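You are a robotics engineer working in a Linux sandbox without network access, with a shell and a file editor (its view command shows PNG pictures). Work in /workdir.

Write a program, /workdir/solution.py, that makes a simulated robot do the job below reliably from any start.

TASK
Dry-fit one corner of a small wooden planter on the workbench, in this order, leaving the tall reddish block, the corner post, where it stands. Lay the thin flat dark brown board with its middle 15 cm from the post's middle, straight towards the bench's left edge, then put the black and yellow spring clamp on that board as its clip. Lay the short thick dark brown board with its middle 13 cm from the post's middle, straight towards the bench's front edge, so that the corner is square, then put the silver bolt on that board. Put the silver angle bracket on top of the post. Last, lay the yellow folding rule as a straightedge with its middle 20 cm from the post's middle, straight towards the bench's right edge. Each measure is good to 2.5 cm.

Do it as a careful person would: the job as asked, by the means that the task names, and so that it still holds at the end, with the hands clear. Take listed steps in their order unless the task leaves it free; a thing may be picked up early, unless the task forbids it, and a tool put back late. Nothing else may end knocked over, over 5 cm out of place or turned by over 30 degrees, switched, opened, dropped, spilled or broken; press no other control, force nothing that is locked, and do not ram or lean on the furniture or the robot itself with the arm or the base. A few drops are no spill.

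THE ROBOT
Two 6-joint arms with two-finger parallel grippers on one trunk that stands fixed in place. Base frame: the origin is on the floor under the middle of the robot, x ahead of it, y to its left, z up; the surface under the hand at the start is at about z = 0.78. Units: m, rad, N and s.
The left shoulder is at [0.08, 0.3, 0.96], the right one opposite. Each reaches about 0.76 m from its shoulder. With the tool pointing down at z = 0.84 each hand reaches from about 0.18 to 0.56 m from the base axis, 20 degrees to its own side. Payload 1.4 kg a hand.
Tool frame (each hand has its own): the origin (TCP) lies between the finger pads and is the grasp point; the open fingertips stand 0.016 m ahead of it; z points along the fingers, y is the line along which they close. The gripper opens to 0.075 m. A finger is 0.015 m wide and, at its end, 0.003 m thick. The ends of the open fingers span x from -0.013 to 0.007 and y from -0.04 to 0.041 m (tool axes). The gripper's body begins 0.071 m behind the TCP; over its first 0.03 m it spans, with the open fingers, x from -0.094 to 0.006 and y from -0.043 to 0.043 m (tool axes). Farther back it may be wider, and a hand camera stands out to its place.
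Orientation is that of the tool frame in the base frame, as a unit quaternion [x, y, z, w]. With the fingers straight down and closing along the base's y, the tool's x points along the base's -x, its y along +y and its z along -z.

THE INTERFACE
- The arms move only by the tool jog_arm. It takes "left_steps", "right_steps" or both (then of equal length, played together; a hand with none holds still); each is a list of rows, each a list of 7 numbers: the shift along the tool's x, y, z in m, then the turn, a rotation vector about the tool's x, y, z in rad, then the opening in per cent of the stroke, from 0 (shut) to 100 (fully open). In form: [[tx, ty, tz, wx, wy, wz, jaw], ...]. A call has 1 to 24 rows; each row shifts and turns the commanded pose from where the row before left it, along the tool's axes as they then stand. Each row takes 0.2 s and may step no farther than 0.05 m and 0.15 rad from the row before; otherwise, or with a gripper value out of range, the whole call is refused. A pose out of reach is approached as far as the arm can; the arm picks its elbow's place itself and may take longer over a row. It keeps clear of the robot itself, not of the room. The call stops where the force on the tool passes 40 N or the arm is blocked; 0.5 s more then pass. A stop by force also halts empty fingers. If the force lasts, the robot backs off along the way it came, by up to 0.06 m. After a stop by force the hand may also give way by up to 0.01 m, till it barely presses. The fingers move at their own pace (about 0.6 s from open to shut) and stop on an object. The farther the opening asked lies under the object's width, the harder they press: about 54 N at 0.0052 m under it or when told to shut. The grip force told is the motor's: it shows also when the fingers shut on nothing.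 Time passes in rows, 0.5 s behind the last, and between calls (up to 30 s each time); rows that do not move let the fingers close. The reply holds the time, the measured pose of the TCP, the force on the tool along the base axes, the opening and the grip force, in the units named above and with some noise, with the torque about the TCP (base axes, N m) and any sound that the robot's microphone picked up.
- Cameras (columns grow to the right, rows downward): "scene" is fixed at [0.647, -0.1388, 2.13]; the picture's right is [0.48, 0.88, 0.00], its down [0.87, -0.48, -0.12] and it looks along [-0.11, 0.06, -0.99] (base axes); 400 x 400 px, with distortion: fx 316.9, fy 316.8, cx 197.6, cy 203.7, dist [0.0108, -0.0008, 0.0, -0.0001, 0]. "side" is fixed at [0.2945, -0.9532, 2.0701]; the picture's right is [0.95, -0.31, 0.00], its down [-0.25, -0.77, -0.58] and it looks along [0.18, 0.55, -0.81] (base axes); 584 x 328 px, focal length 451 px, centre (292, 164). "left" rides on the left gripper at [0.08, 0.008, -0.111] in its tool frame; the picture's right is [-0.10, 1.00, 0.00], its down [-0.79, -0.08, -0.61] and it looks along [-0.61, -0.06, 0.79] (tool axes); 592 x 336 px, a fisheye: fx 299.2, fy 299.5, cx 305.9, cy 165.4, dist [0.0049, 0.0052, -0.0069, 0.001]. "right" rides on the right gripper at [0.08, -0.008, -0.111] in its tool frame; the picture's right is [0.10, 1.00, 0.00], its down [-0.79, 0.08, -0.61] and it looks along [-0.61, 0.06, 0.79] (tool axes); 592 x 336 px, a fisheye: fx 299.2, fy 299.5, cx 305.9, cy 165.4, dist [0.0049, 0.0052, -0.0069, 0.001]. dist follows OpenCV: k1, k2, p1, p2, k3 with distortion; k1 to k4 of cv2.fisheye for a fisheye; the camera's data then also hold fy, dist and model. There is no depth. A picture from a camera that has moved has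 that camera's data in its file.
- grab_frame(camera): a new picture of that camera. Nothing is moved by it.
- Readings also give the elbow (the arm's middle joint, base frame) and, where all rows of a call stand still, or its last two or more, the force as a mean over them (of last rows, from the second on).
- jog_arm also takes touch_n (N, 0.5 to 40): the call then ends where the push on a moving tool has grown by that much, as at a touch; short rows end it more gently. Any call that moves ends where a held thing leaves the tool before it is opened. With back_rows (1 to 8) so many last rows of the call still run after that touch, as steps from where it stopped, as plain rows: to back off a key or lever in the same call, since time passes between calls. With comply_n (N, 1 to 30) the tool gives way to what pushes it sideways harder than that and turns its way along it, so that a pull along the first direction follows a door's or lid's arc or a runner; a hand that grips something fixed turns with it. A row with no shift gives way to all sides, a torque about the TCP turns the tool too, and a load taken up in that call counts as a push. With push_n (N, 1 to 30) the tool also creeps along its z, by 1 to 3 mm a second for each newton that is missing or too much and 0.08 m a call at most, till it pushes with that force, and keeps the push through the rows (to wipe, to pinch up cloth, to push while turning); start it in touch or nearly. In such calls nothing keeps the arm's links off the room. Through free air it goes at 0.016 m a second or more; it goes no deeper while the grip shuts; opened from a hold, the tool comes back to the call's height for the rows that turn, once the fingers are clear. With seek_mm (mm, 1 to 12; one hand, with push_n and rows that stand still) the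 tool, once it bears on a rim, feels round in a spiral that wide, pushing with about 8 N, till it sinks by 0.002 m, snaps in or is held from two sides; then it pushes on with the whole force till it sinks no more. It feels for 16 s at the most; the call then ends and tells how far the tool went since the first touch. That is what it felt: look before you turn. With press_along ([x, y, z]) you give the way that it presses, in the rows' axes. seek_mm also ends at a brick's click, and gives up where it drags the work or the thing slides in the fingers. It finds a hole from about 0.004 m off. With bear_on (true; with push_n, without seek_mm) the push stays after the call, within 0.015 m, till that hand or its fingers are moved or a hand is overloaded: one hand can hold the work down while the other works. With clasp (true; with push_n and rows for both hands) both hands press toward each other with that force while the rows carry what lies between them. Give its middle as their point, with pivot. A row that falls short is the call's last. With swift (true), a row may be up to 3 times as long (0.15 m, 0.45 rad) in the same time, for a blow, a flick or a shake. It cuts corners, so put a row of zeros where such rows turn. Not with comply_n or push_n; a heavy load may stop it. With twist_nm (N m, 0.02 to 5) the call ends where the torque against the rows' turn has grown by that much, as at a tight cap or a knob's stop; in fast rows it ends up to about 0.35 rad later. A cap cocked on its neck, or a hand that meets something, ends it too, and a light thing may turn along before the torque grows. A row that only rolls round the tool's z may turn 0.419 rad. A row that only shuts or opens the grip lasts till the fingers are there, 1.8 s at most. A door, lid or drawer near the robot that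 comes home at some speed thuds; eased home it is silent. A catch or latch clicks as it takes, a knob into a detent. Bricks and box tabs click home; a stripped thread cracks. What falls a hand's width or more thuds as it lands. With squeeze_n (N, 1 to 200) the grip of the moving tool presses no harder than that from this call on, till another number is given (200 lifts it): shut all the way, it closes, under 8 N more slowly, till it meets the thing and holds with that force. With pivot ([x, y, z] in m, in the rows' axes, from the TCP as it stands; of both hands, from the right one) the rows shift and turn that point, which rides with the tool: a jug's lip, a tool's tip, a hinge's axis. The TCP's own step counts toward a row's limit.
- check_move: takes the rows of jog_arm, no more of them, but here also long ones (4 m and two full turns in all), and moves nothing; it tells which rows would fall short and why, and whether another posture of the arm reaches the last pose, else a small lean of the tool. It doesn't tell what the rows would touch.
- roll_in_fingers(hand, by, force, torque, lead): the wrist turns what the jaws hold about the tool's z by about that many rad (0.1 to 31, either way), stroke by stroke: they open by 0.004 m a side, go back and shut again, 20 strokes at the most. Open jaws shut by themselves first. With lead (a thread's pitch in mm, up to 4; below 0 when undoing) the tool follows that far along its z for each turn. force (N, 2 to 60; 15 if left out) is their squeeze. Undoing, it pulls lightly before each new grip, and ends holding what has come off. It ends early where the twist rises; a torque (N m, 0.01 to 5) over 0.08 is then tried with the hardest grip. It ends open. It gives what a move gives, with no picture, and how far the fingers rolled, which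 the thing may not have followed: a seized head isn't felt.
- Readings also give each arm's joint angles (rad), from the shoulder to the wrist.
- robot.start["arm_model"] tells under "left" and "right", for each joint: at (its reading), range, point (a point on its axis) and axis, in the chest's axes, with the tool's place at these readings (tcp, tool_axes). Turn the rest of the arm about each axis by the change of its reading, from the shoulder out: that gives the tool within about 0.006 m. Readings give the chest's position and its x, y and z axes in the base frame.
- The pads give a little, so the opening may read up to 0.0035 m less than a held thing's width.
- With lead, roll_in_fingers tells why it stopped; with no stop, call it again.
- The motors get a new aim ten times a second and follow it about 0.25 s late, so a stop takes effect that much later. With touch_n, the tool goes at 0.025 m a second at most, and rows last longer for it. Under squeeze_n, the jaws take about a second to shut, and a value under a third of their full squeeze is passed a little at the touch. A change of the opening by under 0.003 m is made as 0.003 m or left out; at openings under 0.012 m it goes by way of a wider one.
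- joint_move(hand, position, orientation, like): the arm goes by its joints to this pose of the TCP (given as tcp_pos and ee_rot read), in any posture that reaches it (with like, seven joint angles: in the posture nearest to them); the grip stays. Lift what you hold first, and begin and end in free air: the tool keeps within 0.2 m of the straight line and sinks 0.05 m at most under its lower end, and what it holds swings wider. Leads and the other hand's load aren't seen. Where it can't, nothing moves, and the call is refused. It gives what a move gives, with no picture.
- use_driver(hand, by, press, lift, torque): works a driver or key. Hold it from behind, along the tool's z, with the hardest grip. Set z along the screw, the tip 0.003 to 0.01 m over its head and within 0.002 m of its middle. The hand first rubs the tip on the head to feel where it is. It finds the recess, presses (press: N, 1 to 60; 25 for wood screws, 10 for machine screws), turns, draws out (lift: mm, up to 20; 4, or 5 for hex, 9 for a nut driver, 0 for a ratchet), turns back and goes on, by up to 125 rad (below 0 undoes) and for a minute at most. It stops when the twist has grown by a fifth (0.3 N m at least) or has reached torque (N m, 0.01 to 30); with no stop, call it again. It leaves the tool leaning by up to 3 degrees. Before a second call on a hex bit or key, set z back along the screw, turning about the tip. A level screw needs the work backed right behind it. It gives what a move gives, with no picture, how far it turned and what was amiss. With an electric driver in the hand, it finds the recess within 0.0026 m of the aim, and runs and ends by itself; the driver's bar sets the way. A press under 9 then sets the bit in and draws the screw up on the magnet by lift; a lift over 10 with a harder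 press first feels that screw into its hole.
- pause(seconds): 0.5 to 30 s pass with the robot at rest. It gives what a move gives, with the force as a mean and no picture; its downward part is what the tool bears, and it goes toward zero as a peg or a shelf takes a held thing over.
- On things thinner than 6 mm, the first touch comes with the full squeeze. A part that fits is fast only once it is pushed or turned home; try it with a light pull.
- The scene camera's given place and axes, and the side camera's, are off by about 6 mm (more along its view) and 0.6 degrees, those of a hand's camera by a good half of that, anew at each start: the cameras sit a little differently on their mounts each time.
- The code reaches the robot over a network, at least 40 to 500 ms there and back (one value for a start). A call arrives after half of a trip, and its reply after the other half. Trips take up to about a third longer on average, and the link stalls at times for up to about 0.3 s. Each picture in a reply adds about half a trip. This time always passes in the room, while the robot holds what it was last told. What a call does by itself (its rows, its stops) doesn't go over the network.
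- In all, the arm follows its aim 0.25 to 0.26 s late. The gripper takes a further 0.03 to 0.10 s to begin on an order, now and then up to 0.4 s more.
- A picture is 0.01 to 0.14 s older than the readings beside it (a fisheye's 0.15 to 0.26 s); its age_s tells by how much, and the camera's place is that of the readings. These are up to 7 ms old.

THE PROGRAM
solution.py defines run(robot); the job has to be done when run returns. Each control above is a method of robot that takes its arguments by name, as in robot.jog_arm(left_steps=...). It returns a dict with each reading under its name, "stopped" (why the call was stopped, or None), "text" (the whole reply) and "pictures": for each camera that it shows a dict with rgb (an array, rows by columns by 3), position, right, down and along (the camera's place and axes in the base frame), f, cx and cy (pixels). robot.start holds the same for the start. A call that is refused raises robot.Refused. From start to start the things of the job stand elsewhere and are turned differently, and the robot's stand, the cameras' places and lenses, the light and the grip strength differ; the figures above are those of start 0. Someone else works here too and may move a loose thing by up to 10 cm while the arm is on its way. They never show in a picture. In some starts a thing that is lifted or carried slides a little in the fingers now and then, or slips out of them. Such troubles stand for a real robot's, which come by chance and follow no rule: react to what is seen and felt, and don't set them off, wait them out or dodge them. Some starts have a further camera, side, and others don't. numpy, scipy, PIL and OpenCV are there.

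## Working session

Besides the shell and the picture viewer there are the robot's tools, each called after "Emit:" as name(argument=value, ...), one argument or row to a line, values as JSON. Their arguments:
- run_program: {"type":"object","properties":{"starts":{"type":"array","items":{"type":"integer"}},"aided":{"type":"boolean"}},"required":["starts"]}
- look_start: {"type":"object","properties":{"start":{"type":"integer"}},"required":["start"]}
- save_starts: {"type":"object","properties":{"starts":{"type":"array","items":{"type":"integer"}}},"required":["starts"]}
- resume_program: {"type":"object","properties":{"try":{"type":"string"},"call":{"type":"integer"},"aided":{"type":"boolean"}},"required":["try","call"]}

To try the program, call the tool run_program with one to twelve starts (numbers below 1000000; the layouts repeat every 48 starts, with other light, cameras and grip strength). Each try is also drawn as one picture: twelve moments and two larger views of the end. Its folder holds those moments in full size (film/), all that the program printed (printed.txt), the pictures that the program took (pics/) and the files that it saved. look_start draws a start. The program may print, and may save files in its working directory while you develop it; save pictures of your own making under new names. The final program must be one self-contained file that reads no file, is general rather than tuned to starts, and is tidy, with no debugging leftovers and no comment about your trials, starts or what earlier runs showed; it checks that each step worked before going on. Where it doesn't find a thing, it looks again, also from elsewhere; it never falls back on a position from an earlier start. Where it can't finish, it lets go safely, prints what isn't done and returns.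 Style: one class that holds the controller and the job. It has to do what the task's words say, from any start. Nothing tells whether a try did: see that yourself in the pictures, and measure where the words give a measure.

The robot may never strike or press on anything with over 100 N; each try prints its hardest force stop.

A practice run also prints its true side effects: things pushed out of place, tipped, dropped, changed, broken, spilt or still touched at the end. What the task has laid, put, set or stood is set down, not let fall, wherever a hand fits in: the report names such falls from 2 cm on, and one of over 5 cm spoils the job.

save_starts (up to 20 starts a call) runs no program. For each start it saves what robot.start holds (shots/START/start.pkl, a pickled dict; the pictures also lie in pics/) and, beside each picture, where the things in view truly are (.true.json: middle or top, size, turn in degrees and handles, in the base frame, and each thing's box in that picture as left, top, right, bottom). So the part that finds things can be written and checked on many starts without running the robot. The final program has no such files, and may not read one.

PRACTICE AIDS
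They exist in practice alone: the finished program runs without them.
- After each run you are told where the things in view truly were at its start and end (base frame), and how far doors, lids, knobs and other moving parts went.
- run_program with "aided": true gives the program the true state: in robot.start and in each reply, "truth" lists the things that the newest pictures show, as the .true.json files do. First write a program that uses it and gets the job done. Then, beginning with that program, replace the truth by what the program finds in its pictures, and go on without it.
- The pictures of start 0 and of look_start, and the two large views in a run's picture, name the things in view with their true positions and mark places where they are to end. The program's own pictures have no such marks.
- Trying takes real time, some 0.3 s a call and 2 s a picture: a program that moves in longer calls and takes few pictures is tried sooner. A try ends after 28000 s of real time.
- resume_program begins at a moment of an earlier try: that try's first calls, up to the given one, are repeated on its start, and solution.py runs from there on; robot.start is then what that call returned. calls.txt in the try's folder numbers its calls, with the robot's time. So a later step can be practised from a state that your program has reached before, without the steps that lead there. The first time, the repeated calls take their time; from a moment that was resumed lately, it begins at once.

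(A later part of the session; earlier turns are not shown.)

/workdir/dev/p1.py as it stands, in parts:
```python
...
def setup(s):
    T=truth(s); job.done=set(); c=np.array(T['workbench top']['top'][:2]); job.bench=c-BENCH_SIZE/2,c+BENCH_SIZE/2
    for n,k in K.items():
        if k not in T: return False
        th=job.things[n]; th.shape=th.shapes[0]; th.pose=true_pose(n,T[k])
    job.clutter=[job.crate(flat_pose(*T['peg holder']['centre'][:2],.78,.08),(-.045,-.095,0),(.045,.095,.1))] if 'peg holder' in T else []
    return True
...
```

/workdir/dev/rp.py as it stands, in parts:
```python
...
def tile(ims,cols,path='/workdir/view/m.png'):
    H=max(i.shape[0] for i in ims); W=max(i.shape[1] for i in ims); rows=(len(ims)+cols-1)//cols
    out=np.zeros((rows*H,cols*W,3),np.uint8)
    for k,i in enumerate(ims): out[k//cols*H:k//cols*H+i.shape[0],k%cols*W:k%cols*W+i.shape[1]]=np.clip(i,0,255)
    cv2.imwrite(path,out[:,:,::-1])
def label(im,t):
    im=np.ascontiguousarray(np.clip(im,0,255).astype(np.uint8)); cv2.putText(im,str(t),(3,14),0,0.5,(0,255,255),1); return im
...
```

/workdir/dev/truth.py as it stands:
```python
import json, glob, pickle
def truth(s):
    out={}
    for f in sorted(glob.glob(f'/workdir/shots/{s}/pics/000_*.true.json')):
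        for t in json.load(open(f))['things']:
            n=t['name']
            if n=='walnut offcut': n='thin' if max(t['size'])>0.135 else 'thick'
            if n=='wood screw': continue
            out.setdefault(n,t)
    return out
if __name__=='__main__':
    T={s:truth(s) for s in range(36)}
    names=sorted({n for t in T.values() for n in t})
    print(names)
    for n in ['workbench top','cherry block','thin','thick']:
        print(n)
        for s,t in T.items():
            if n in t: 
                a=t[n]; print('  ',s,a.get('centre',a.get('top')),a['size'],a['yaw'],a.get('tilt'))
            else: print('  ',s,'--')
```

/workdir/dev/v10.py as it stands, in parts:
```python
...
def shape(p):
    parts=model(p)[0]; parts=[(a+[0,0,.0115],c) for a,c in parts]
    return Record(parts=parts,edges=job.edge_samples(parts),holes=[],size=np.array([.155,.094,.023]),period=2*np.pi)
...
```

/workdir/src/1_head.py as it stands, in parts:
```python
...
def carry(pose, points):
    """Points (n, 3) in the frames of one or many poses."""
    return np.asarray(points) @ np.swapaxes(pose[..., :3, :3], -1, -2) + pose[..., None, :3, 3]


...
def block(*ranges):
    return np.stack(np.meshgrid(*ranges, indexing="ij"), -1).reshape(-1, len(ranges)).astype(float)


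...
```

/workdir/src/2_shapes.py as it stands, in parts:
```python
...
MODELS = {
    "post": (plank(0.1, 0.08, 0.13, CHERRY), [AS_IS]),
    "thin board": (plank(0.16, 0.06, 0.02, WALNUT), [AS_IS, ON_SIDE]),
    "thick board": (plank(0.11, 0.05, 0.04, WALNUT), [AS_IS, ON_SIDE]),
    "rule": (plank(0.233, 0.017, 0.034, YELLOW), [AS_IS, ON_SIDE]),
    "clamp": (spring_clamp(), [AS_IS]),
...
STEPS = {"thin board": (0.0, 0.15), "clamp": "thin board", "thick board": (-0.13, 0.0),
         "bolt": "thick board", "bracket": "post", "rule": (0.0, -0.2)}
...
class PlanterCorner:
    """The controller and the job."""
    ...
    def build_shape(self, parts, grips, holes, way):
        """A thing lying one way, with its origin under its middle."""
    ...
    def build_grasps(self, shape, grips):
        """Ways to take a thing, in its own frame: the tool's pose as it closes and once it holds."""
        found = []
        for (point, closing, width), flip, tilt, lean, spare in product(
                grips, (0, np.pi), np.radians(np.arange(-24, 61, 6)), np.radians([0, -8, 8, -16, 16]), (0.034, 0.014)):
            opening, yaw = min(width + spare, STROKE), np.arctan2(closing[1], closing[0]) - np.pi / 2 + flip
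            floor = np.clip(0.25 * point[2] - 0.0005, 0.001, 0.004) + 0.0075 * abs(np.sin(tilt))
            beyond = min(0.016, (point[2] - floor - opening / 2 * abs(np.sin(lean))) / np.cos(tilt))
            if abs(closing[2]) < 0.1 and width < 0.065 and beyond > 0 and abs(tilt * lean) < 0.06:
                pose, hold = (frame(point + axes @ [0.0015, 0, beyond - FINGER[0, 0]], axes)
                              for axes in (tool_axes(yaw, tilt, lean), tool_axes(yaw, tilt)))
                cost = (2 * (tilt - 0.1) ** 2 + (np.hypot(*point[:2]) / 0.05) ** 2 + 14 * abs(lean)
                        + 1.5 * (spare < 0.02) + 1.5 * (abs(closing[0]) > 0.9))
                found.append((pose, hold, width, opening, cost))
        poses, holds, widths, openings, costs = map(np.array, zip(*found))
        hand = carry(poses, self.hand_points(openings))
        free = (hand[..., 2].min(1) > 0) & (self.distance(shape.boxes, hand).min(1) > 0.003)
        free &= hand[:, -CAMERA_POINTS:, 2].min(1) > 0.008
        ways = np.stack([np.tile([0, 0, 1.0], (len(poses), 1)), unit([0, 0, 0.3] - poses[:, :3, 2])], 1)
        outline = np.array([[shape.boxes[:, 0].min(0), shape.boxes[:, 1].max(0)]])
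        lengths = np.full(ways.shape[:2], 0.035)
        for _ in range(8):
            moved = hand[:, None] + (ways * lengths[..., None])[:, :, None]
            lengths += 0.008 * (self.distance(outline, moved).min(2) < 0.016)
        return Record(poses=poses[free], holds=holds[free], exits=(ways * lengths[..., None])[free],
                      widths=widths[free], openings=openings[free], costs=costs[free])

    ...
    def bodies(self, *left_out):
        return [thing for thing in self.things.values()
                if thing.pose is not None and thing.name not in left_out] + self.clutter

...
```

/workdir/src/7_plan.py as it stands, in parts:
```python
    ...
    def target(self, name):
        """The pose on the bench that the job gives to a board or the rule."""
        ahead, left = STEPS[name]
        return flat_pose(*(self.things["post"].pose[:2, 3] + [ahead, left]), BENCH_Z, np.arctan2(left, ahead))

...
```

```bash
cd /workdir; cat src/7_plan.py; cat dev/p1.py; cat dev/rp.py; cat dev/collect.py dev/logger.py; ls dev/*.sh
```

```text
    # ------------------------------------------------------------------ planning

    def strain(self, arm, tools):
        """Postures for tool poses and their cost, infinite where they are out of reach."""
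        postures, reach = self.solve(arm, tools)
        cost = 0.02 / np.maximum(reach, 1e-3) + 0.8 * (postures[..., 4] - np.pi / 2) ** 2 + 0.1 * postures[..., 5] ** 2
        return postures, np.where(reach > 0.004, cost, np.inf)

    @staticmethod
    def crowding(gaps):
        return np.where(gaps > 0.004, (0.014 / np.maximum(gaps, 0.004)) ** 2, np.inf)

    def pose_cost(self, arm, tools, openings, bodies):
        postures, cost = self.strain(arm, tools)
        near = np.isfinite(cost)
        if near.any():
            points, radii = self.arm_spheres(arm, postures[near], openings[near])
            above = (points[..., 2] - radii)[:, radii > 0].min(1) - BENCH_Z
            cost[near] += self.crowding(np.minimum(self.clearance(points, bodies + [self.trunk], radii), above))
        return cost

    def station_cost(self, arm, tools, exits, openings, bodies):
        """The cost of working at tool poses, and for each the best of its shifts to a pose in free air."""
        cost, leaving = self.pose_cost(arm, tools, openings, bodies), np.full(exits.shape[:2], np.inf)
        near = np.isfinite(cost)
        for k in range(exits.shape[1]):
            leaving[near, k] = 0.2 * k + np.max([
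                self.pose_cost(arm, shifted(tools[near], share * exits[near, k]), openings[near], bodies)
                for share in (0.5, 1)], 0)
        return np.maximum(cost, leaving.min(1)), exits[np.arange(len(exits)), leaving.argmin(1)]

    def surroundings(self, thing, ignored=()):
        """What a hand at a thing has to keep off. It may come close to the top of the thing's base."""
        base = self.things.get(STEPS[thing.name])
        if base is None or base.pose is None or base.name in ignored:
            return self.bodies(thing.name, *ignored)
        low, high = base.shape.boxes[0]
        return self.bodies(thing.name, base.name, *ignored) + [self.crate(base.pose, low, high - [0, 0, 0.012])]

    def target(self, name):
        """The pose on the bench that the job gives to a board or the rule."""
        ahead, left = STEPS[name]
        return flat_pose(*(self.things["post"].pose[:2, 3] + [ahead, left]), BENCH_Z, np.arctan2(left, ahead))

    def lane(self, thing, bodies):
        """Poses from a plank's target back towards the robot, with the cost of pushing it home from each."""
        poses = shifted(self.target(thing.name), np.outer(np.arange(26), [-0.01, 0, 0]))
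        skins = carry(poses, thing.shape.skin)
        gaps = np.minimum(self.clearance(skins, [body for body in bodies if body.name in self.things]),
                          self.clearance(skins, self.clutter) + 0.025)
        lane = Record(poses=poses, lying=self.crowding(gaps), pushing=np.full(len(poses), np.inf))
        if STEPS[thing.name][1]:
            axes = tool_axes(0, PUSH_TILT)
            corner = [-thing.shape.size[1] / 2, 0, 0.003 + (FINGER_FRONT - FINGER[0, 1]) * np.sin(PUSH_TILT)]
            lane.tools = frame(poses[:, :3, 3] + corner - axes @ [FINGER[0, 1], 0, FINGER[0, 0]], axes)
            lane.arm = self.arms["left" if STEPS[thing.name][1] > 0 else "right"]
            cost = self.pose_cost(lane.arm, lane.tools, np.full(len(poses), STROKE), bodies)
            lane.pushing[:-2] = np.maximum.accumulate(cost + lane.lying)[2:]
        return lane

    def goals(self, thing, bodies):
        """The poses in which a thing may be set down for its step, and their costs."""
        base = self.things.get(STEPS[thing.name])
        if base is None:
            lane = self.lane(thing, bodies)
            costs = np.r_[lane.lying[:2] + [0, 1.5], np.inf, lane.pushing[3:] + 3 + 0.1 * np.arange(3, len(lane.poses))]
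            return Record(poses=lane.poses, costs=costs)
        yaw, x, y = block(np.radians(np.arange(0, 360, 10)), *[(-0.012, 0, 0.012) if base.name == "post" else (0,)] * 2).T
        poses = base.pose @ flat_pose(x, y, base.shape.size[2], yaw) @ frame([*np.negative(SEATS[thing.name]), 0])
        askew = np.abs({"clamp": np.cos(yaw), "bolt": np.sin(yaw), "bracket": 0 * yaw}[thing.name])
        gaps = self.clearance(carry(poses, thing.shape.skin), [body for body in bodies if body.pose is not base.pose])
        return Record(poses=poses, costs=np.where(askew < 0.8, 4 * askew ** 2 + 80 * np.hypot(x, y), np.inf) + self.crowding(gaps))

    def free_spots(self, thing):
        """Poses on the bench where a thing is out of the way of all that is still to do."""
        x, y, yaw = block(np.arange(0.31, 0.62, 0.04), np.arange(-0.44, 0.49, 0.04), np.arange(0, thing.shape.period, np.pi / 6)).T
        poses = flat_pose(x, y, BENCH_Z, yaw)
        skins = carry(poses, thing.shape.skin[::3])
        taken = self.bodies(thing.name)
        for name, step in STEPS.items():
            if name not in self.done and name != thing.name and not isinstance(step, str):
                half = np.abs(self.target(name)[:2, :2]) @ self.things[name].shape.size[:2] / 2
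                middle = frame(self.target(name)[:3, 3])
                taken.append(self.crate(middle, (*-half, 0), (*half, 0.1)))
                if step[1] and name == self.next_step() and middle[0, 3] > 0.55:
                    taken += [self.crate(middle, (0.5 - middle[0, 3], -half[1], 0), (*half, 0.1)),
                              self.crate(middle, (0.3 - middle[0, 3], -0.04, 0), (0, 0.04, 0.1))]
        gaps = self.clearance(skins, taken)
        free = (gaps > 0.018) & self.on_bench(skins, -0.01).all(1) & self.on_bench(poses[:, :3, 3], 0.06)
        costs = (0.04 / np.maximum(gaps, 0.018)) ** 2 + 4 * np.linalg.norm(poses[:, :2, 3] - thing.pose[:2, 3], axis=1)
        return Record(poses=poses[free], costs=costs[free])

    def best_setting(self, arm, grasps, costs, goals, bodies):
        """The cheapest pair of a grasp and a goal that an arm can serve, or None."""
        usable, open_goals = np.flatnonzero(np.isfinite(costs)), np.flatnonzero(np.isfinite(goals.costs))
        usable = usable[np.argsort(costs[usable])[:600 if len(open_goals) < 100 else 200]]
        open_goals = open_goals[np.argsort(goals.costs[open_goals])[:500]]
        if not len(usable) or not len(open_goals):
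            return None
        goal, grasp = (index.ravel() for index in np.meshgrid(open_goals, usable))
        tools, known = goals.poses[goal] @ grasps.holds[grasp], goals.costs[goal] + costs[grasp]
        least, best = known + self.strain(arm, tools)[1], None
        for batch in np.array_split(np.argsort(least)[:6000], 15):
            if not len(batch) or least[batch[0]] >= (best.cost - 0.3 if best else np.inf):
                break
            exits = grasps.exits[grasp[batch]] @ np.swapaxes(goals.poses[goal[batch], :3, :3], 1, 2)
            cost, exits = self.station_cost(arm, tools[batch], exits, grasps.openings[grasp[batch]], bodies)
            k = (cost + known[batch]).argmin()
            if cost[k] + known[batch[k]] < (best.cost if best else np.inf):
                best = Record(arm=arm, cost=cost[k] + known[batch[k]], grasp=grasp[batch[k]],
                              goal=goals.poses[goal[batch[k]]], exit=exits[k])
        return best

    def plan_transfer(self, thing, goals, bodies):
        """The cheapest way to take a thing and set it down at one of some goals, or None."""
        grasps, plans = thing.shape.grasps, []
        for arm in self.arms.values():
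            costs, exits = self.station_cost(arm, thing.pose @ grasps.poses, grasps.exits @ thing.pose[:3, :3].T,
                                             grasps.openings, bodies)
            plan = self.best_setting(arm, grasps, costs + grasps.costs, goals, bodies)
            if plan:
                plan.thing, plan.goals, plan.entry = thing, goals, exits[plan.grasp]
                plans.append(plan)
        return min(plans, key=lambda plan: plan.cost, default=None)

    def onward_costs(self, thing, spots, goals, bodies):
        """Roughly what it would cost to take a thing on from each of some spots to its goals."""
        grasps, onward = thing.shape.grasps, np.full(len(spots.poses), np.inf)
        plain = np.flatnonzero(np.abs(grasps.poses - grasps.holds).max((1, 2)) < 1e-6)
        plain, open_goals = plain[np.argsort(grasps.costs[plain])[:200]], np.argsort(goals.costs)[:150]
        for arm in self.arms.values():
            tools = goals.poses[open_goals, None] @ grasps.holds[plain]
            costs = self.strain(arm, tools)[1] + goals.costs[open_goals, None]
            tools = tools[costs.argmin(0), np.arange(len(plain))]
            costs = costs.min(0) + grasps.costs[plain] + self.pose_cost(arm, tools, grasps.openings[plain], bodies)
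            best = np.argsort(costs)[:24]
            taking = self.strain(arm, spots.poses[:, None] @ grasps.poses[plain[best]])[1]
            onward = np.minimum(onward, (taking + costs[best]).min(1))
        return onward

    def plan_stopover(self, thing, goals, bodies):
        """A move to a free spot from which a thing can be taken on to its goals, or None."""
        spots = self.free_spots(thing)
        spots.costs += self.onward_costs(thing, spots, goals, bodies)
        return self.plan_transfer(thing, spots, bodies)

    def plan_clearing(self, thing):
        """A move that takes a thing out of the way, or None."""
        spots, bodies = self.free_spots(thing), self.surroundings(thing)
        spots.costs += 20 * (np.linalg.norm(spots.poses[:, :2, 3] - thing.pose[:2, 3], axis=1) < 0.06)
        base = self.things.get(STEPS[thing.name])
        if base and base.name in STEPS:
            now, base.pose = base.pose, self.target(base.name)
            spots.costs += 0.5 * np.minimum(self.onward_costs(thing, spots, self.goals(thing, []), []), 20)
            base.pose = now
        return self.plan_transfer(thing, spots, bodies)

    def plan_step(self, thing):
        """The next move for a thing's step: straight there, by a stopover, or first clearing the way."""
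        movable = [other for other in self.bodies(thing.name) if other.name in STEPS and other.name not in self.done]
        riders = [other for other in self.bodies(thing.name) if STEPS.get(other.name) == thing.name and other.pose[2, 3] > BENCH_Z]
        if riders:
            return self.plan_clearing(riders[0])
        best, best_cost = None, np.inf
        for blockers in (group for count in range(3) for group in combinations(movable, count)):
            bodies = self.surroundings(thing, [other.name for other in blockers])
            for planner, extra in ((self.plan_transfer, 8 * len(blockers)), (self.plan_stopover, 8 * len(blockers) + 5)):
                if best_cost > extra + 8:
                    plan = planner(thing, self.goals(thing, bodies), bodies)
                    cost = plan.cost + extra if plan else np.inf
                    if cost < best_cost and blockers:
                        plan = next(filter(None, map(self.plan_clearing, blockers)), None)
                    if plan and cost < best_cost:
                        best, best_cost = plan, cost
        return best

    def next_step(self):
        return next((name for name in STEPS if name not in self.done), None)
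from rp import *
from truth import truth
import time
t0=time.time(); job=PlanterCorner(Fake(pickle.load(open('/workdir/shots/0/start.pkl','rb'))))
if sys.argv[1]=='0': print(time.time()-t0,{n:[len(sh.grasps.poses) for sh in t.shapes] for n,t in job.things.items()},job.arms['left'].limits.round(2).tolist())
K={'post':'cherry block','thin board':'thin','thick board':'thick','rule':'folding rule','clamp':'spring clamp','bracket':'angle bracket','bolt':'bolt'}
def setup(s):
    T=truth(s); job.done=set(); c=np.array(T['workbench top']['top'][:2]); job.bench=c-BENCH_SIZE/2,c+BENCH_SIZE/2
    for n,k in K.items():
        if k not in T: return False
        th=job.things[n]; th.shape=th.shapes[0]; th.pose=true_pose(n,T[k])
    job.clutter=[job.crate(flat_pose(*T['peg holder']['centre'][:2],.78,.08),(-.045,-.095,0),(.045,.095,.1))] if 'peg holder' in T else []
    return True
def desc(p):
    g=p.thing.shape.grasps; z=g.holds[p.grasp]; tilt=np.degrees(np.arcsin(-z[2,0])); lean=np.degrees(np.arcsin(abs(g.poses[p.grasp][2,1])))
    return '%s%s t%.0f%s%s c%.0f'%(p.thing.name[:5],p.arm.side[0].upper(),tilt,' l%.0f'%lean if lean>1 else '',' N' if g.openings[p.grasp]-g.widths[p.grasp]<.0145 else '',p.cost)
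if __name__=='__main__':
  for s in map(int,sys.argv[1:]):
    if not setup(s): print(s,'incomplete'); continue
    line='%2d post %.2f %.2f:'%(s,*job.things['post'].pose[:2,3]); t0=time.time()
    for n in STEPS:
        th=job.things[n]
        for k in range(5):
            p=job.plan_step(th)
            if p is None: line+=' | FAIL '+n; break
            p.thing.pose=p.goal; line+=' | '+desc(p)
            if p.thing is th and (p.goal[2,3]>.79 or (not isinstance(STEPS[n],str) and len(p.goals.poses)==26)):
                if p.goal[2,3]<.79:
                    d=job.target(n)[0,3]-p.goal[0,3]
                    if d>.02: line+=' push%.0f'%(d*100); th.pose=job.target(n)
                break
            line+=' ASIDE'
        job.done.add(n)
    print(line,'%.0fs'%(time.time()-t0),flush=True)
import glob, pickle, numpy as np, cv2, sys
sys.path.insert(0,'/workdir/dev')
src=''.join(open(f).read() for f in sorted(glob.glob('/workdir/src/[0-9]_*.py')))
exec(compile(src,'prog','exec'))
LOGS={int(p.split('start')[1].split('/')[0]):p for p in sorted(glob.glob('/workdir/runs/00[67]_start*/log.pkl'))}
NAMES={'cherry block':'post','spring clamp':'clamp','angle bracket':'bracket','folding rule':'rule','bolt':'bolt'}
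def true_things(lst):
    o={}
    for t in lst:
        n=NAMES.get(t['name'],t['name'])
        if n=='walnut offcut': n='thin board' if t['size'][0]>.13 else 'thick board'
        o[n]=t
    return o
def true_pose(n,t):
    p=flat_pose(*t['centre'][:2],max(.78,t['centre'][2]-t['size'][2]/2) if t['centre'][2]-t['size'][2]/2>.79 else .78,np.radians(t['yaw']))
    if n=='clamp': p=p@frame([-0.002,-0.022,0])
    return p
class Fake:
    Refused=RuntimeError
    def __init__(s,start): s.start=start; s.q=[]
    def pause(s,**k): return s.q.pop(0)
    grab_frame=pause
def load(s): return pickle.load(open(LOGS[s],'rb'))
def tile(ims,cols,path='/workdir/view/m.png'):
    H=max(i.shape[0] for i in ims); W=max(i.shape[1] for i in ims); rows=(len(ims)+cols-1)//cols
    out=np.zeros((rows*H,cols*W,3),np.uint8)
    for k,i in enumerate(ims): out[k//cols*H:k//cols*H+i.shape[0],k%cols*W:k%cols*W+i.shape[1]]=np.clip(i,0,255)
    cv2.imwrite(path,out[:,:,::-1])
def label(im,t):
    im=np.ascontiguousarray(np.clip(im,0,255).astype(np.uint8)); cv2.putText(im,str(t),(3,14),0,0.5,(0,255,255),1); return im
def draw(job,view,im,sc=1,off=(0,0),things=None):
    for th in things or job.bodies():
        if th.pose is None: continue
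        if hasattr(th.shape,'parts'):
            e=th.shape.edges; eye=carry(inverse(th.pose),[view.pose[:3,3]])[0]
            rim=(((eye-e.points)*e.first).sum(1)>0)!=(((eye-e.points)*e.second).sum(1)>0)
            for p in (job.project(view,carry(th.pose,e.points[rim]))+.5-off)*sc: 
                if np.abs(p).max()<5000: cv2.circle(im,(int(p[0]),int(p[1])),1,(0,255,0),-1)
        else:
            P=(job.project(view,carry(th.pose,block(*th.shape.boxes[0].T)))+.5-off)*sc
            cv2.polylines(im,[cv2.convexHull(np.int32(P))],True,(255,0,255),1)
def err(n,pose,t):
    tp=true_pose(n,t); d=pose[:3,3]-tp[:3,3]; per=np.pi if n not in('clamp','bracket','bolt') else 2*np.pi
    return d[0]*1e3,d[1]*1e3,np.degrees((yaw_of(pose)-yaw_of(tp)+per/2)%per-per/2)
def scene0(s):
    st,calls=load(s); job=PlanterCorner(Fake(st)); T=true_things(st['truth'])
    pics=[c[2]['pictures']['scene'] for c in calls if c[0]=='grab_frame' and c[1]['camera']=='scene']
    v=job.make_view(pics[0],job.overhead); v.rgb=(v.rgb+pics[1]['rgb'])/2
    job.find_bench(v); job.add_colours(v); job.read_scene(v)
    return st,calls,job,T,v
def hand_views(st,calls,job,verbose=False):
    for side,arm in job.arms.items(): job.find_seat(arm,st['pictures'][side])
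    out=[]; last=None
    for i,c in enumerate(calls):
        if c[0]=='grab_frame' and c[1]['camera']!='scene':
            arm=job.arms[c[1]['camera']]; play=PLAY[arm.side]
            job.calibration[play], job.doubt[play], job.doubt[:, play] = 0, 0, 0
            job.doubt[play, play] = np.diag(SPREAD[play] ** 2)
            job.robot.q=[calls[i-1][2],c[2]]
            v=job.look(arm); v.side=arm.side; v.truth=true_things(c[2].get('truth',[])); v.play=job.calibration[play].copy(); v.q=job.read_joints(arm); out.append(v)
    return out
_job=None
def cached(s):
    global _job
    if _job is None: _job=PlanterCorner(Fake(load(0)[0]))
    job=_job; bench,V,poses,T=pickle.load(open(f'/tmp/cal{s}.pkl','rb')); job.bench=bench
    V=[Record(**w) for w in V]
    for w in V: job.add_colours(w)
    for n,p in poses.items(): job.things[n].pose=p; job.things[n].shape=job.things[n].shapes[0]
    # map -> truth similarity from planks
    ns=('post','thin board','thick board','rule')
    A=np.array([complex(*poses[n][:2,3]) for n in ns]); B=np.array([complex(*T[n]['centre'][:2]) for n in ns])
    k=np.vdot(B-B.mean(),A-A.mean())/np.vdot(B-B.mean(),B-B.mean())
    def tp(n,t):
        p=true_pose(n,t); z=(complex(*p[:2,3])-B.mean())*k+A.mean()
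        return flat_pose(z.real,z.imag,p[2,3],yaw_of(p)+np.angle(k))
    return job,V,T,tp
def lerr(pose,tp,per=2*np.pi):
    d=(inverse(tp)@pose)
    return '%4.0f %4.0f %4.0f'%(d[0,3]*1e3,d[1,3]*1e3,np.degrees((yaw_of(d)+per/2)%per-per/2))
def crop(job,v,centre,things,r=45,sc=2,planes=None):
    p=job.project(v,centre); o=np.int32(p)-r
    src=v.rgb if planes is None else planes
    im=cv2.warpAffine(src,np.float32([[sc,0,(.5-o[0])*sc-.5],[0,sc,(.5-o[1])*sc-.5]]),(2*r*sc,2*r*sc),flags=cv2.INTER_CUBIC)
    im=label(im,'')
    if things: draw(job,v,im,sc,o,things)
    return im


def run(robot):
    robot = _Log(robot)
    try:
        job = PlanterCorner(robot)
        names = {'cherry block': 'post', 'spring clamp': 'clamp', 'angle bracket': 'bracket', 'folding rule': 'rule', 'bolt': 'bolt'}
        for t in robot.start['truth']:
            n = names.get(t['name'])
            if t['name'] == 'walnut offcut': n = 'thin board' if t['size'][0] > .13 else 'thick board'
            if n:
                th = job.things[n]; th.shape = th.shapes[0]; th.pose = flat_pose(*t['centre'][:2], .78, np.radians(t['yaw']))
            if t['name'] == 'peg holder': job.clutter.append(job.crate(flat_pose(*t['centre'][:2], .78, 0), (-.04, -.09, 0), (.04, .09, .1)))
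        paths = {}
        for side, arm in job.arms.items():
            up = job.solve(arm, shifted(job.tool_pose(arm), [-0.03, 0, 0.07]))[0]
            paths[side] = [job.posture(arm), up, job.rest_posture(arm)]
        print(job.follow(paths))
        for k in range(2): robot.grab_frame(camera='scene')
        def shot(arm):
            job.reply = robot.pause(seconds=0.5); robot.grab_frame(camera=arm.side)
        for side, arm in job.arms.items():
            for x, y, z, yaw, tilt in [(0.4, 0.28, 0.97, -10, 0), (0.47, 0.26, 0.975, -95, 5), (0.41, 0.1, 0.98, 55, 5), (0.52, 0.18, 0.98, -20, 24)]:
                q, reach = job.solve(arm, frame([x, y * arm.sign, z], tool_axes(np.radians(yaw) * arm.sign, np.radians(tilt))))
                if reach < 0.003: print('unreach', x, y, reach); continue
                job.travel(arm, q); shot(arm)
            for n in (['clamp'] if side == 'left' else ['bolt', 'bracket']):
                th = job.things[n]; target = th.pose[:3, 3] + [0, 0, th.shape.size[2] / 2]
                qs, eyes = job.viewpoints(arm, target, job.bodies(n))
                if len(qs) == 0: print('no view', n); continue
                job.travel(arm, qs[0]); shot(arm)
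                far = np.linalg.norm(eyes - eyes[0], axis=1) > 0.07
                if far.any() and n == 'bracket': job.travel(arm, qs[far][0]); shot(arm)
            job.park(arm)
        robot.grab_frame(camera='scene')
    finally:
        robot.save()


class _Log:
    def __init__(s, robot):
        s.r, s.start, s.Refused, s.calls = robot, robot.start, robot.Refused, []
    def __getattr__(s, name):
        def call(**k):
            out = getattr(s.r, name)(**k)
            s.calls.append((name, k, out))
            return out
        return call
    def save(s):
        import pickle
        pickle.dump((s.start, s.calls), open('log.pkl', 'wb'))ls: cannot access 'dev/*.sh': No such file or directory
```

```bash
cd /workdir/dev; export OMP_NUM_THREADS=1; cat > /tmp/t.py <<'E'
from rp import *
job=PlanterCorner.__new__(PlanterCorner)
for n,(m,ways) in MODELS.items():
    for w in ways:
        try:
            sh=job.build_shape(*m,w); print(n,w,len(sh.grasps.poses),sh.size.round(3))
        except Exception as e: print(n,w,'ERR',e)
E
cp /tmp/t.py t3.py; python t3.py
```

```text
post (0, 0, 0) ERR not enough values to unpack (expected 5, got 0)
thin board (0, 0, 0) 972 [0.16 0.06 0.02]
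thin board (1.5707963267948966, 0, 0) 1232 [0.16 0.02 0.06]
thick board (0, 0, 0) 1380 [0.11 0.05 0.04]
thick board (1.5707963267948966, 0, 0) 1260 [0.11 0.04 0.05]
rule (0, 0, 0) 1404 [0.233 0.017 0.034]
rule (1.5707963267948966, 0, 0) 1008 [0.233 0.034 0.017]
clamp (0, 0, 0) 62 [0.153 0.094 0.022]
bracket (0, 0, 0) 416 [0.06 0.04 0.06]
bracket (1.5707963267948966, 0, 0) 252 [0.06 0.06 0.04]
bracket (0, 2.356194490192345, 0) 286 [0.085 0.04  0.045]
bolt (0, 0, 0) 178 [0.058 0.02  0.017]
```

```bash
cd /workdir; python - <<'E'
p='src/2_shapes.py'; s=open(p).read()
s=s.replace("""        poses, holds, widths, openings, costs = map(np.array, zip(*found))
""","""        if not found:
            return None
        poses, holds, widths, openings, costs = map(np.array, zip(*found))
""")
open(p,'w').write(s)
E
cd dev; export OMP_NUM_THREADS=1; timeout 500 python p1.py 0 1 2 3 4 5
```

```text
Traceback (most recent call last):
  File "/workdir/dev/p1.py", line 5, in <module>
    if sys.argv[1]=='0': print(time.time()-t0,{n:[len(sh.grasps.poses) for sh in t.shapes] for n,t in job.things.items()},job.arms['left'].limits.round(2).tolist())
                                                      ^^^^^^^^^^^^^^^
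AttributeError: 'NoneType' object has no attribute 'poses'
```

```bash
cd /workdir/dev; sed -i "s/if sys.argv\[1\]=='0': print(time.time()-t0,.*/if sys.argv[1:2]==['0']: print(time.time()-t0,job.arms['left'].limits.round(2).tolist())/" p1.py; export OMP_NUM_THREADS=1; timeout 550 python p1.py 0 1 2 3 4 5
```

```text
1.9435970783233643 [[-2.58, 3.02], [-1.54, 2.06], [0.03, 3.05], [-1.54, 1.54], [0.03, 3.11], [-2.06, 2.06]]
 0 post 0.64 0.02: | thin L t-12 c10 push7 | clampL t36 c3 | thickR t12 c3 ASIDE | thickL t30 c2 | boltR t30 c3 | brackR t48 N c15 ASIDE | brackL t48 c3 | ruleR t-0 c6 push10 2sTraceback (most recent call last):
  File "/workdir/dev/p1.py", line 19, in <module>
    if not setup(s): print(s,'incomplete'); continue
           ~~~~~^^^
  File "/workdir/dev/p1.py", line 8, in setup
    T=truth(s); job.done=set(); c=np.array(T['workbench top']['top'][:2]); job.bench=c-BENCH_SIZE/2,c+BENCH_SIZE/2
                                           ~^^^^^^^^^^^^^^^^^
KeyError: 'workbench top'
```

```bash
cd /workdir/dev; cat truth.py; python - <<'E'
from truth import truth
for s in range(36):
    T=truth(s); print(s,[k for k in ('workbench top','cherry block','thin','thick','folding rule','spring clamp','angle bracket','bolt','peg holder') if k not in T], [k for k in T if k not in ('workbench top','cherry block','thin','thick','folding rule','spring clamp','angle bracket','bolt','peg holder')] if s<3 else '')
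E
```

```text
import json, glob, pickle
def truth(s):
    out={}
    for f in sorted(glob.glob(f'/workdir/shots/{s}/pics/000_*.true.json')):
        for t in json.load(open(f))['things']:
            n=t['name']
            if n=='walnut offcut': n='thin' if max(t['size'])>0.135 else 'thick'
            if n=='wood screw': continue
            out.setdefault(n,t)
    return out
if __name__=='__main__':
    T={s:truth(s) for s in range(36)}
    names=sorted({n for t in T.values() for n in t})
    print(names)
    for n in ['workbench top','cherry block','thin','thick']:
        print(n)
        for s,t in T.items():
            if n in t: 
                a=t[n]; print('  ',s,a.get('centre',a.get('top')),a['size'],a['yaw'],a.get('tilt'))
            else: print('  ',s,'--')
0 [] ['left bench drawer', 'right bench drawer', 'pencil']
1 ['workbench top'] ['left bench drawer', 'right bench drawer', 'pencil']
2 [] ['left bench drawer', 'right bench drawer', 'pencil']
3 [] 
4 [] 
5 [] 
6 [] 
7 [] 
8 [] 
9 [] 
10 [] 
11 [] 
12 [] 
13 [] 
14 [] 
15 [] 
16 [] 
17 [] 
18 [] 
19 [] 
20 [] 
21 [] 
22 [] 
23 [] 
24 [] 
25 [] 
26 [] 
27 [] 
28 [] 
29 [] 
30 [] 
31 [] 
32 [] 
33 [] 
34 [] 
35 [] 
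```

```bash
cd /workdir/dev; sed -i "s/c=np.array(T\['workbench top'\]\['top'\]\[:2\])/c=np.array(T.get('workbench top',{'top':[.65,.1]})['top'][:2])/" p1.py; export OMP_NUM_THREADS=1; (timeout 550 python p1.py $(seq 1 17) > /tmp/a.txt 2>&1 & timeout 550 python p1.py $(seq 18 35) > /tmp/b.txt 2>&1; wait); cat /tmp/a.txt /tmp/b.txt
```

```text
 1 post 0.65 0.08: | clampL t18 l8 c6 ASIDE | thin L t-0 c6 push10 | clampL t36 c3 | thickR t18 c3 ASIDE | thickL t24 c1 | boltR t36 c3 | brackL t54 c3 | ruleR t6 c6 push15 3s
 2 post 0.53 -0.07: | clampL t30 c4 ASIDE | thin L t-12 c3 | clampL t24 c2 | thickR t12 c3 ASIDE | thickL t24 c2 | boltR t30 c4 | brackR t30 c3 | ruleR t-0 c2 3s
 3 post 0.57 -0.01: | clampL t18 c3 ASIDE | thin L t-18 c3 | clampL t24 c2 | thickR t48 c8 ASIDE | thickL t18 c2 | boltR t18 c3 | brackR t48 c4 | ruleR t-12 c3 3s
 4 post 0.60 0.05: | clampL t18 c3 ASIDE | thin L t-12 c6 push5 | clampL t24 c2 | thickR t18 c3 ASIDE | thickL t24 c1 | boltR t30 c3 | brackR t48 c3 | ruleR t6 c6 push8 3s
 5 post 0.57 -0.01: | thin L t-12 c6 | clampL t24 c2 | thickR t36 c5 ASIDE | thickL t24 c1 | boltR t30 c2 | brackR t48 c10 | ruleR t-12 c3 1s
 6 post 0.57 -0.04: | clampL t12 c2 ASIDE | thin L t-18 c4 | clampL t24 c2 | thickR t18 c5 ASIDE | thickL t24 c2 | boltR t48 c4 | brackR t48 c4 | ruleR t-0 l8 c5 3s
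 7 post 0.61 -0.10: | thin L t-6 c9 push7 | clampL t42 c4 | thickR t12 c4 ASIDE | thickR t18 c2 | boltR t18 c2 | brackR t42 c3 | ruleR t-0 c5 push7 1s
 8 post 0.71 0.01: | clampL t36 c6 ASIDE | thin L t-6 c8 push16 | clampL t48 c5 | thickR t12 c4 ASIDE | thickL t42 c2 | boltR t36 c3 | FAIL bracket | FAIL rule 3s
 9 post 0.58 0.06: | clampL t48 c4 ASIDE | thin L t-6 c8 push14 | clampL t30 c2 | thickR t6 c3 ASIDE | thickL t24 c1 | boltR t42 c5 | brackR t54 c5 | ruleR t-18 c4 2s
10 post 0.54 -0.10: | clampL t18 c3 ASIDE | thin L t-12 c3 | clampL t30 c3 | thickR t-0 c3 ASIDE | thickR t12 c2 | boltR t18 c2 | brackR t42 c3 | ruleR t-0 c2 3s
11 post 0.53 -0.11: | thickR t12 c2 ASIDE | thickR t12 c3 ASIDE | thickR t6 c3 ASIDE | thickR t6 c3 ASIDE | thickR t6 c3 ASIDE | FAIL clamp | FAIL thick board | boltR t12 c2 | brackR t24 c2 | ruleR t-0 c2 26s
12 post 0.64 0.05: | clampL t24 c3 ASIDE | thin L t6 c6 push10 | clampL t30 c2 | thickR t24 c4 ASIDE | thickL t24 c1 | boltR t36 c3 | brackR t54 c7 | ruleR t6 c6 push13 3s
13 post 0.55 -0.01: | clampL t24 c3 ASIDE | thin L t-12 c2 | clampL t18 c2 | thickR t12 c3 ASIDE | thickL t24 c1 | boltR t18 c2 | brackR t36 c3 | ruleR t-6 c2 4s
14 post 0.66 -0.10: | clampL t30 c4 ASIDE | thin L t-12 c8 push11 | clampL t42 c3 | thickR t6 c4 ASIDE | thickR t24 c2 | boltR t24 c2 | brackR t54 c3 | ruleR t-0 c6 push11 4s
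15 post 0.55 0.06: | clampL t12 c4 ASIDE | thin L t-12 c2 | clampL t18 c2 | thickR t12 c3 ASIDE | thickL t24 c1 | boltR t24 c3 | brackR t42 c2 | ruleR t-12 c2 4s
16 post 0.66 0.04: | clampL t18 c3 ASIDE | thin L t6 c7 push12 | clampL t36 c3 | thickR t12 c3 ASIDE | thickL t24 c1 | boltR t36 c3 | brackL t54 c6 | ruleR t-6 c6 push11 4s
17 post 0.46 0.01: | clampL t6 c3 ASIDE | thin L t-12 c2 | clampL t12 c2 | thickR t-18 c6 | boltR t30 c3 | brackR t-24 l7 N c21 | ruleR t6 c1 3s
18 post 0.58 -0.13: | clampL t24 c3 ASIDE | thin L t-6 c9 push5 | clampL t36 c2 | thickR t-0 c3 ASIDE | thickR t12 c1 | boltR t6 c5 | brackR t54 c8 | ruleR t-6 c5 3s
19 post 0.55 -0.03: | clampL t18 c3 ASIDE | thin L t-12 c2 | clampL t18 c2 | thickR t6 c4 ASIDE | thickL t24 c1 | boltR t18 c2 | brackR t48 c4 | ruleR t-0 c2 3s
20 post 0.52 -0.03: | clampL t24 l7 c6 ASIDE | thin L t-12 c3 | clampL t24 c2 | thickR t12 c4 ASIDE | thickL t18 c2 | boltR t12 c3 | brackR t42 c2 | ruleR t-6 c2 3s
21 post 0.60 0.05: | clampL t24 c4 ASIDE | thin L t-0 c6 push10 | clampL t30 c2 | thickR t12 c3 ASIDE | thickL t24 c1 | boltR t36 c3 | brackR t48 c3 | ruleR t-6 c6 push5 2s
22 post 0.53 0.06: | clampL t24 l7 c5 ASIDE | thin L t-0 c3 | clampL t18 c2 | thickL t-12 l8 c9 | boltR t12 c3 | brackR t48 c3 | ruleR t-6 c2 3s
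23 post 0.54 0.00: | clampL t24 l7 c11 ASIDE | thin L t-6 c2 | clampL t24 c2 | thickR t12 c3 ASIDE | thickL t24 c1 | boltR t18 c2 | brackR t42 c3 | ruleR t-6 c2 3s
24 post 0.56 0.03: | thickR t18 c1 ASIDE | thickR t18 c2 ASIDE | thickR t18 c2 ASIDE | thickR t18 c2 ASIDE | thickR t18 c2 ASIDE | FAIL clamp | thickL t-0 c3 | boltR t36 c3 | brackR t42 c3 | ruleR t-12 c2 22s
25 post 0.62 0.12: | thin L t-12 c9 push7 | clampL t24 c3 | thickR t12 c3 ASIDE | thickL t24 c1 | boltR t48 c4 | brackL t54 c4 | ruleR t12 c6 push13 1s
26 post 0.51 0.02: | clampL t12 c2 ASIDE | thin L t-6 c2 | clampL t18 c2 | thickR t24 c4 ASIDE | thickL t24 c2 | boltR t18 c2 | brackR t54 c4 | ruleR t6 c2 4s
27 post 0.54 -0.10: | thin L t-12 l8 c9 | clampL t36 c4 | thickR t12 l8 N c9 ASIDE | thickL t42 c3 | boltR t30 c4 | FAIL bracket | ruleR t-0 c2 1s
28 post 0.50 -0.12: | thin L t-12 c7 | clampL t24 c5 | thickR t6 c4 ASIDE | thickR t12 c2 | boltR t18 c4 | brackR t30 c3 | ruleR t-0 c1 2s
29 post 0.51 -0.06: | thin L t-6 c3 | clampL t18 c2 | thickR t24 c4 ASIDE | thickL t24 c1 | boltR t12 c2 | brackR t36 c2 | ruleR t-6 c1 2s
30 post 0.49 -0.08: | thin L t-12 c8 | clampL t18 c3 | thickR t18 c4 ASIDE | thickL t24 c1 | boltR t12 c2 | brackR t42 c5 | ruleR t-0 c1 2s
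31 post 0.55 -0.03: | clampL t24 c4 ASIDE | thin L t-12 c2 | clampL t24 c2 | thickR t18 c4 ASIDE | thickL t24 c1 | boltR t12 c2 | brackR t48 c4 | ruleR t-0 c2 3s
32 post 0.61 0.03: | clampL t24 c3 ASIDE | thin L t-6 c6 push6 | clampL t30 c2 | thickR t6 c3 ASIDE | thickL t30 c1 | boltR t36 c5 | brackR t48 c3 | ruleR t-6 c6 push7 4s
33 post 0.68 0.10: | clampL t30 c3 ASIDE | thin L t6 c7 push13 | clampL t42 c3 | thickR t6 c3 ASIDE | thickL t30 c1 | boltR t42 c4 | brackL t54 c5 | ruleR t6 l8 c10 push19 3s
34 post 0.59 -0.04: | clampL t30 c3 ASIDE | thin L t-6 c7 push4 | clampL t36 c2 | thickR t12 c3 ASIDE | thickL t24 c2 | boltR t18 c2 | brackR t54 c4 | ruleR t-0 c5 push5 3s
35 post 0.63 0.01: | clampL t36 c4 ASIDE | thin L t6 c7 push9 | clampL t36 c3 | thickR t18 c3 ASIDE | thickL t24 c1 | boltR t24 c3 | brackR t54 c4 | ruleR t-0 c6 push9 4s
```

```bash
cd /workdir/dev
cat > p2.py <<'E'
from p1 import *
ims=[]
def top(job,extra=None):
    sc=700; im=np.full((420,760,3),235,np.uint8)
    f=lambda P:np.int32(np.c_[(0.56-P[:,1])*sc,(0.85-P[:,0])*sc])
    cv2.polylines(im,[f(np.array([[job.bench[0][0],-1],[job.bench[0][0],1]]))],False,(0,0,0))
    for b in job.bodies():
        parts=[p for p,_ in b.shape.parts] if hasattr(b.shape,'parts') else [block(*b.shape.boxes[0].T)]
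        for p in parts: cv2.fillConvexPoly(im,cv2.convexHull(f(carry(b.pose,p))),{'post':(200,60,40),'rule':(200,200,0),'clamp':(0,0,0),'bolt':(0,120,255),'bracket':(0,160,160)}.get(b.name,(110,70,40)))
    for n,st in STEPS.items():
        if not isinstance(st,str):
            cv2.polylines(im,[cv2.convexHull(f(carry(job.target(n),job.things[n].shape.parts[0][0])))],True,(0,160,0))
    for x in (.3,.4,.5,.6,.7): cv2.putText(im,str(x),tuple(map(int,f(np.array([[x,.55]]))[0])),0,.4,(0,0,0))
    for y in (-.3,0,.3): cv2.putText(im,str(y),tuple(map(int,f(np.array([[.26,y]]))[0])),0,.4,(0,0,0))
    return im
if __name__=='__main__':
    for s in map(int,sys.argv[1:]):
        setup(s); ims.append(label(top(job),s))
    tile(ims,2)
E
python p2.py 8 11 24 27
```

```text
(no output)
```

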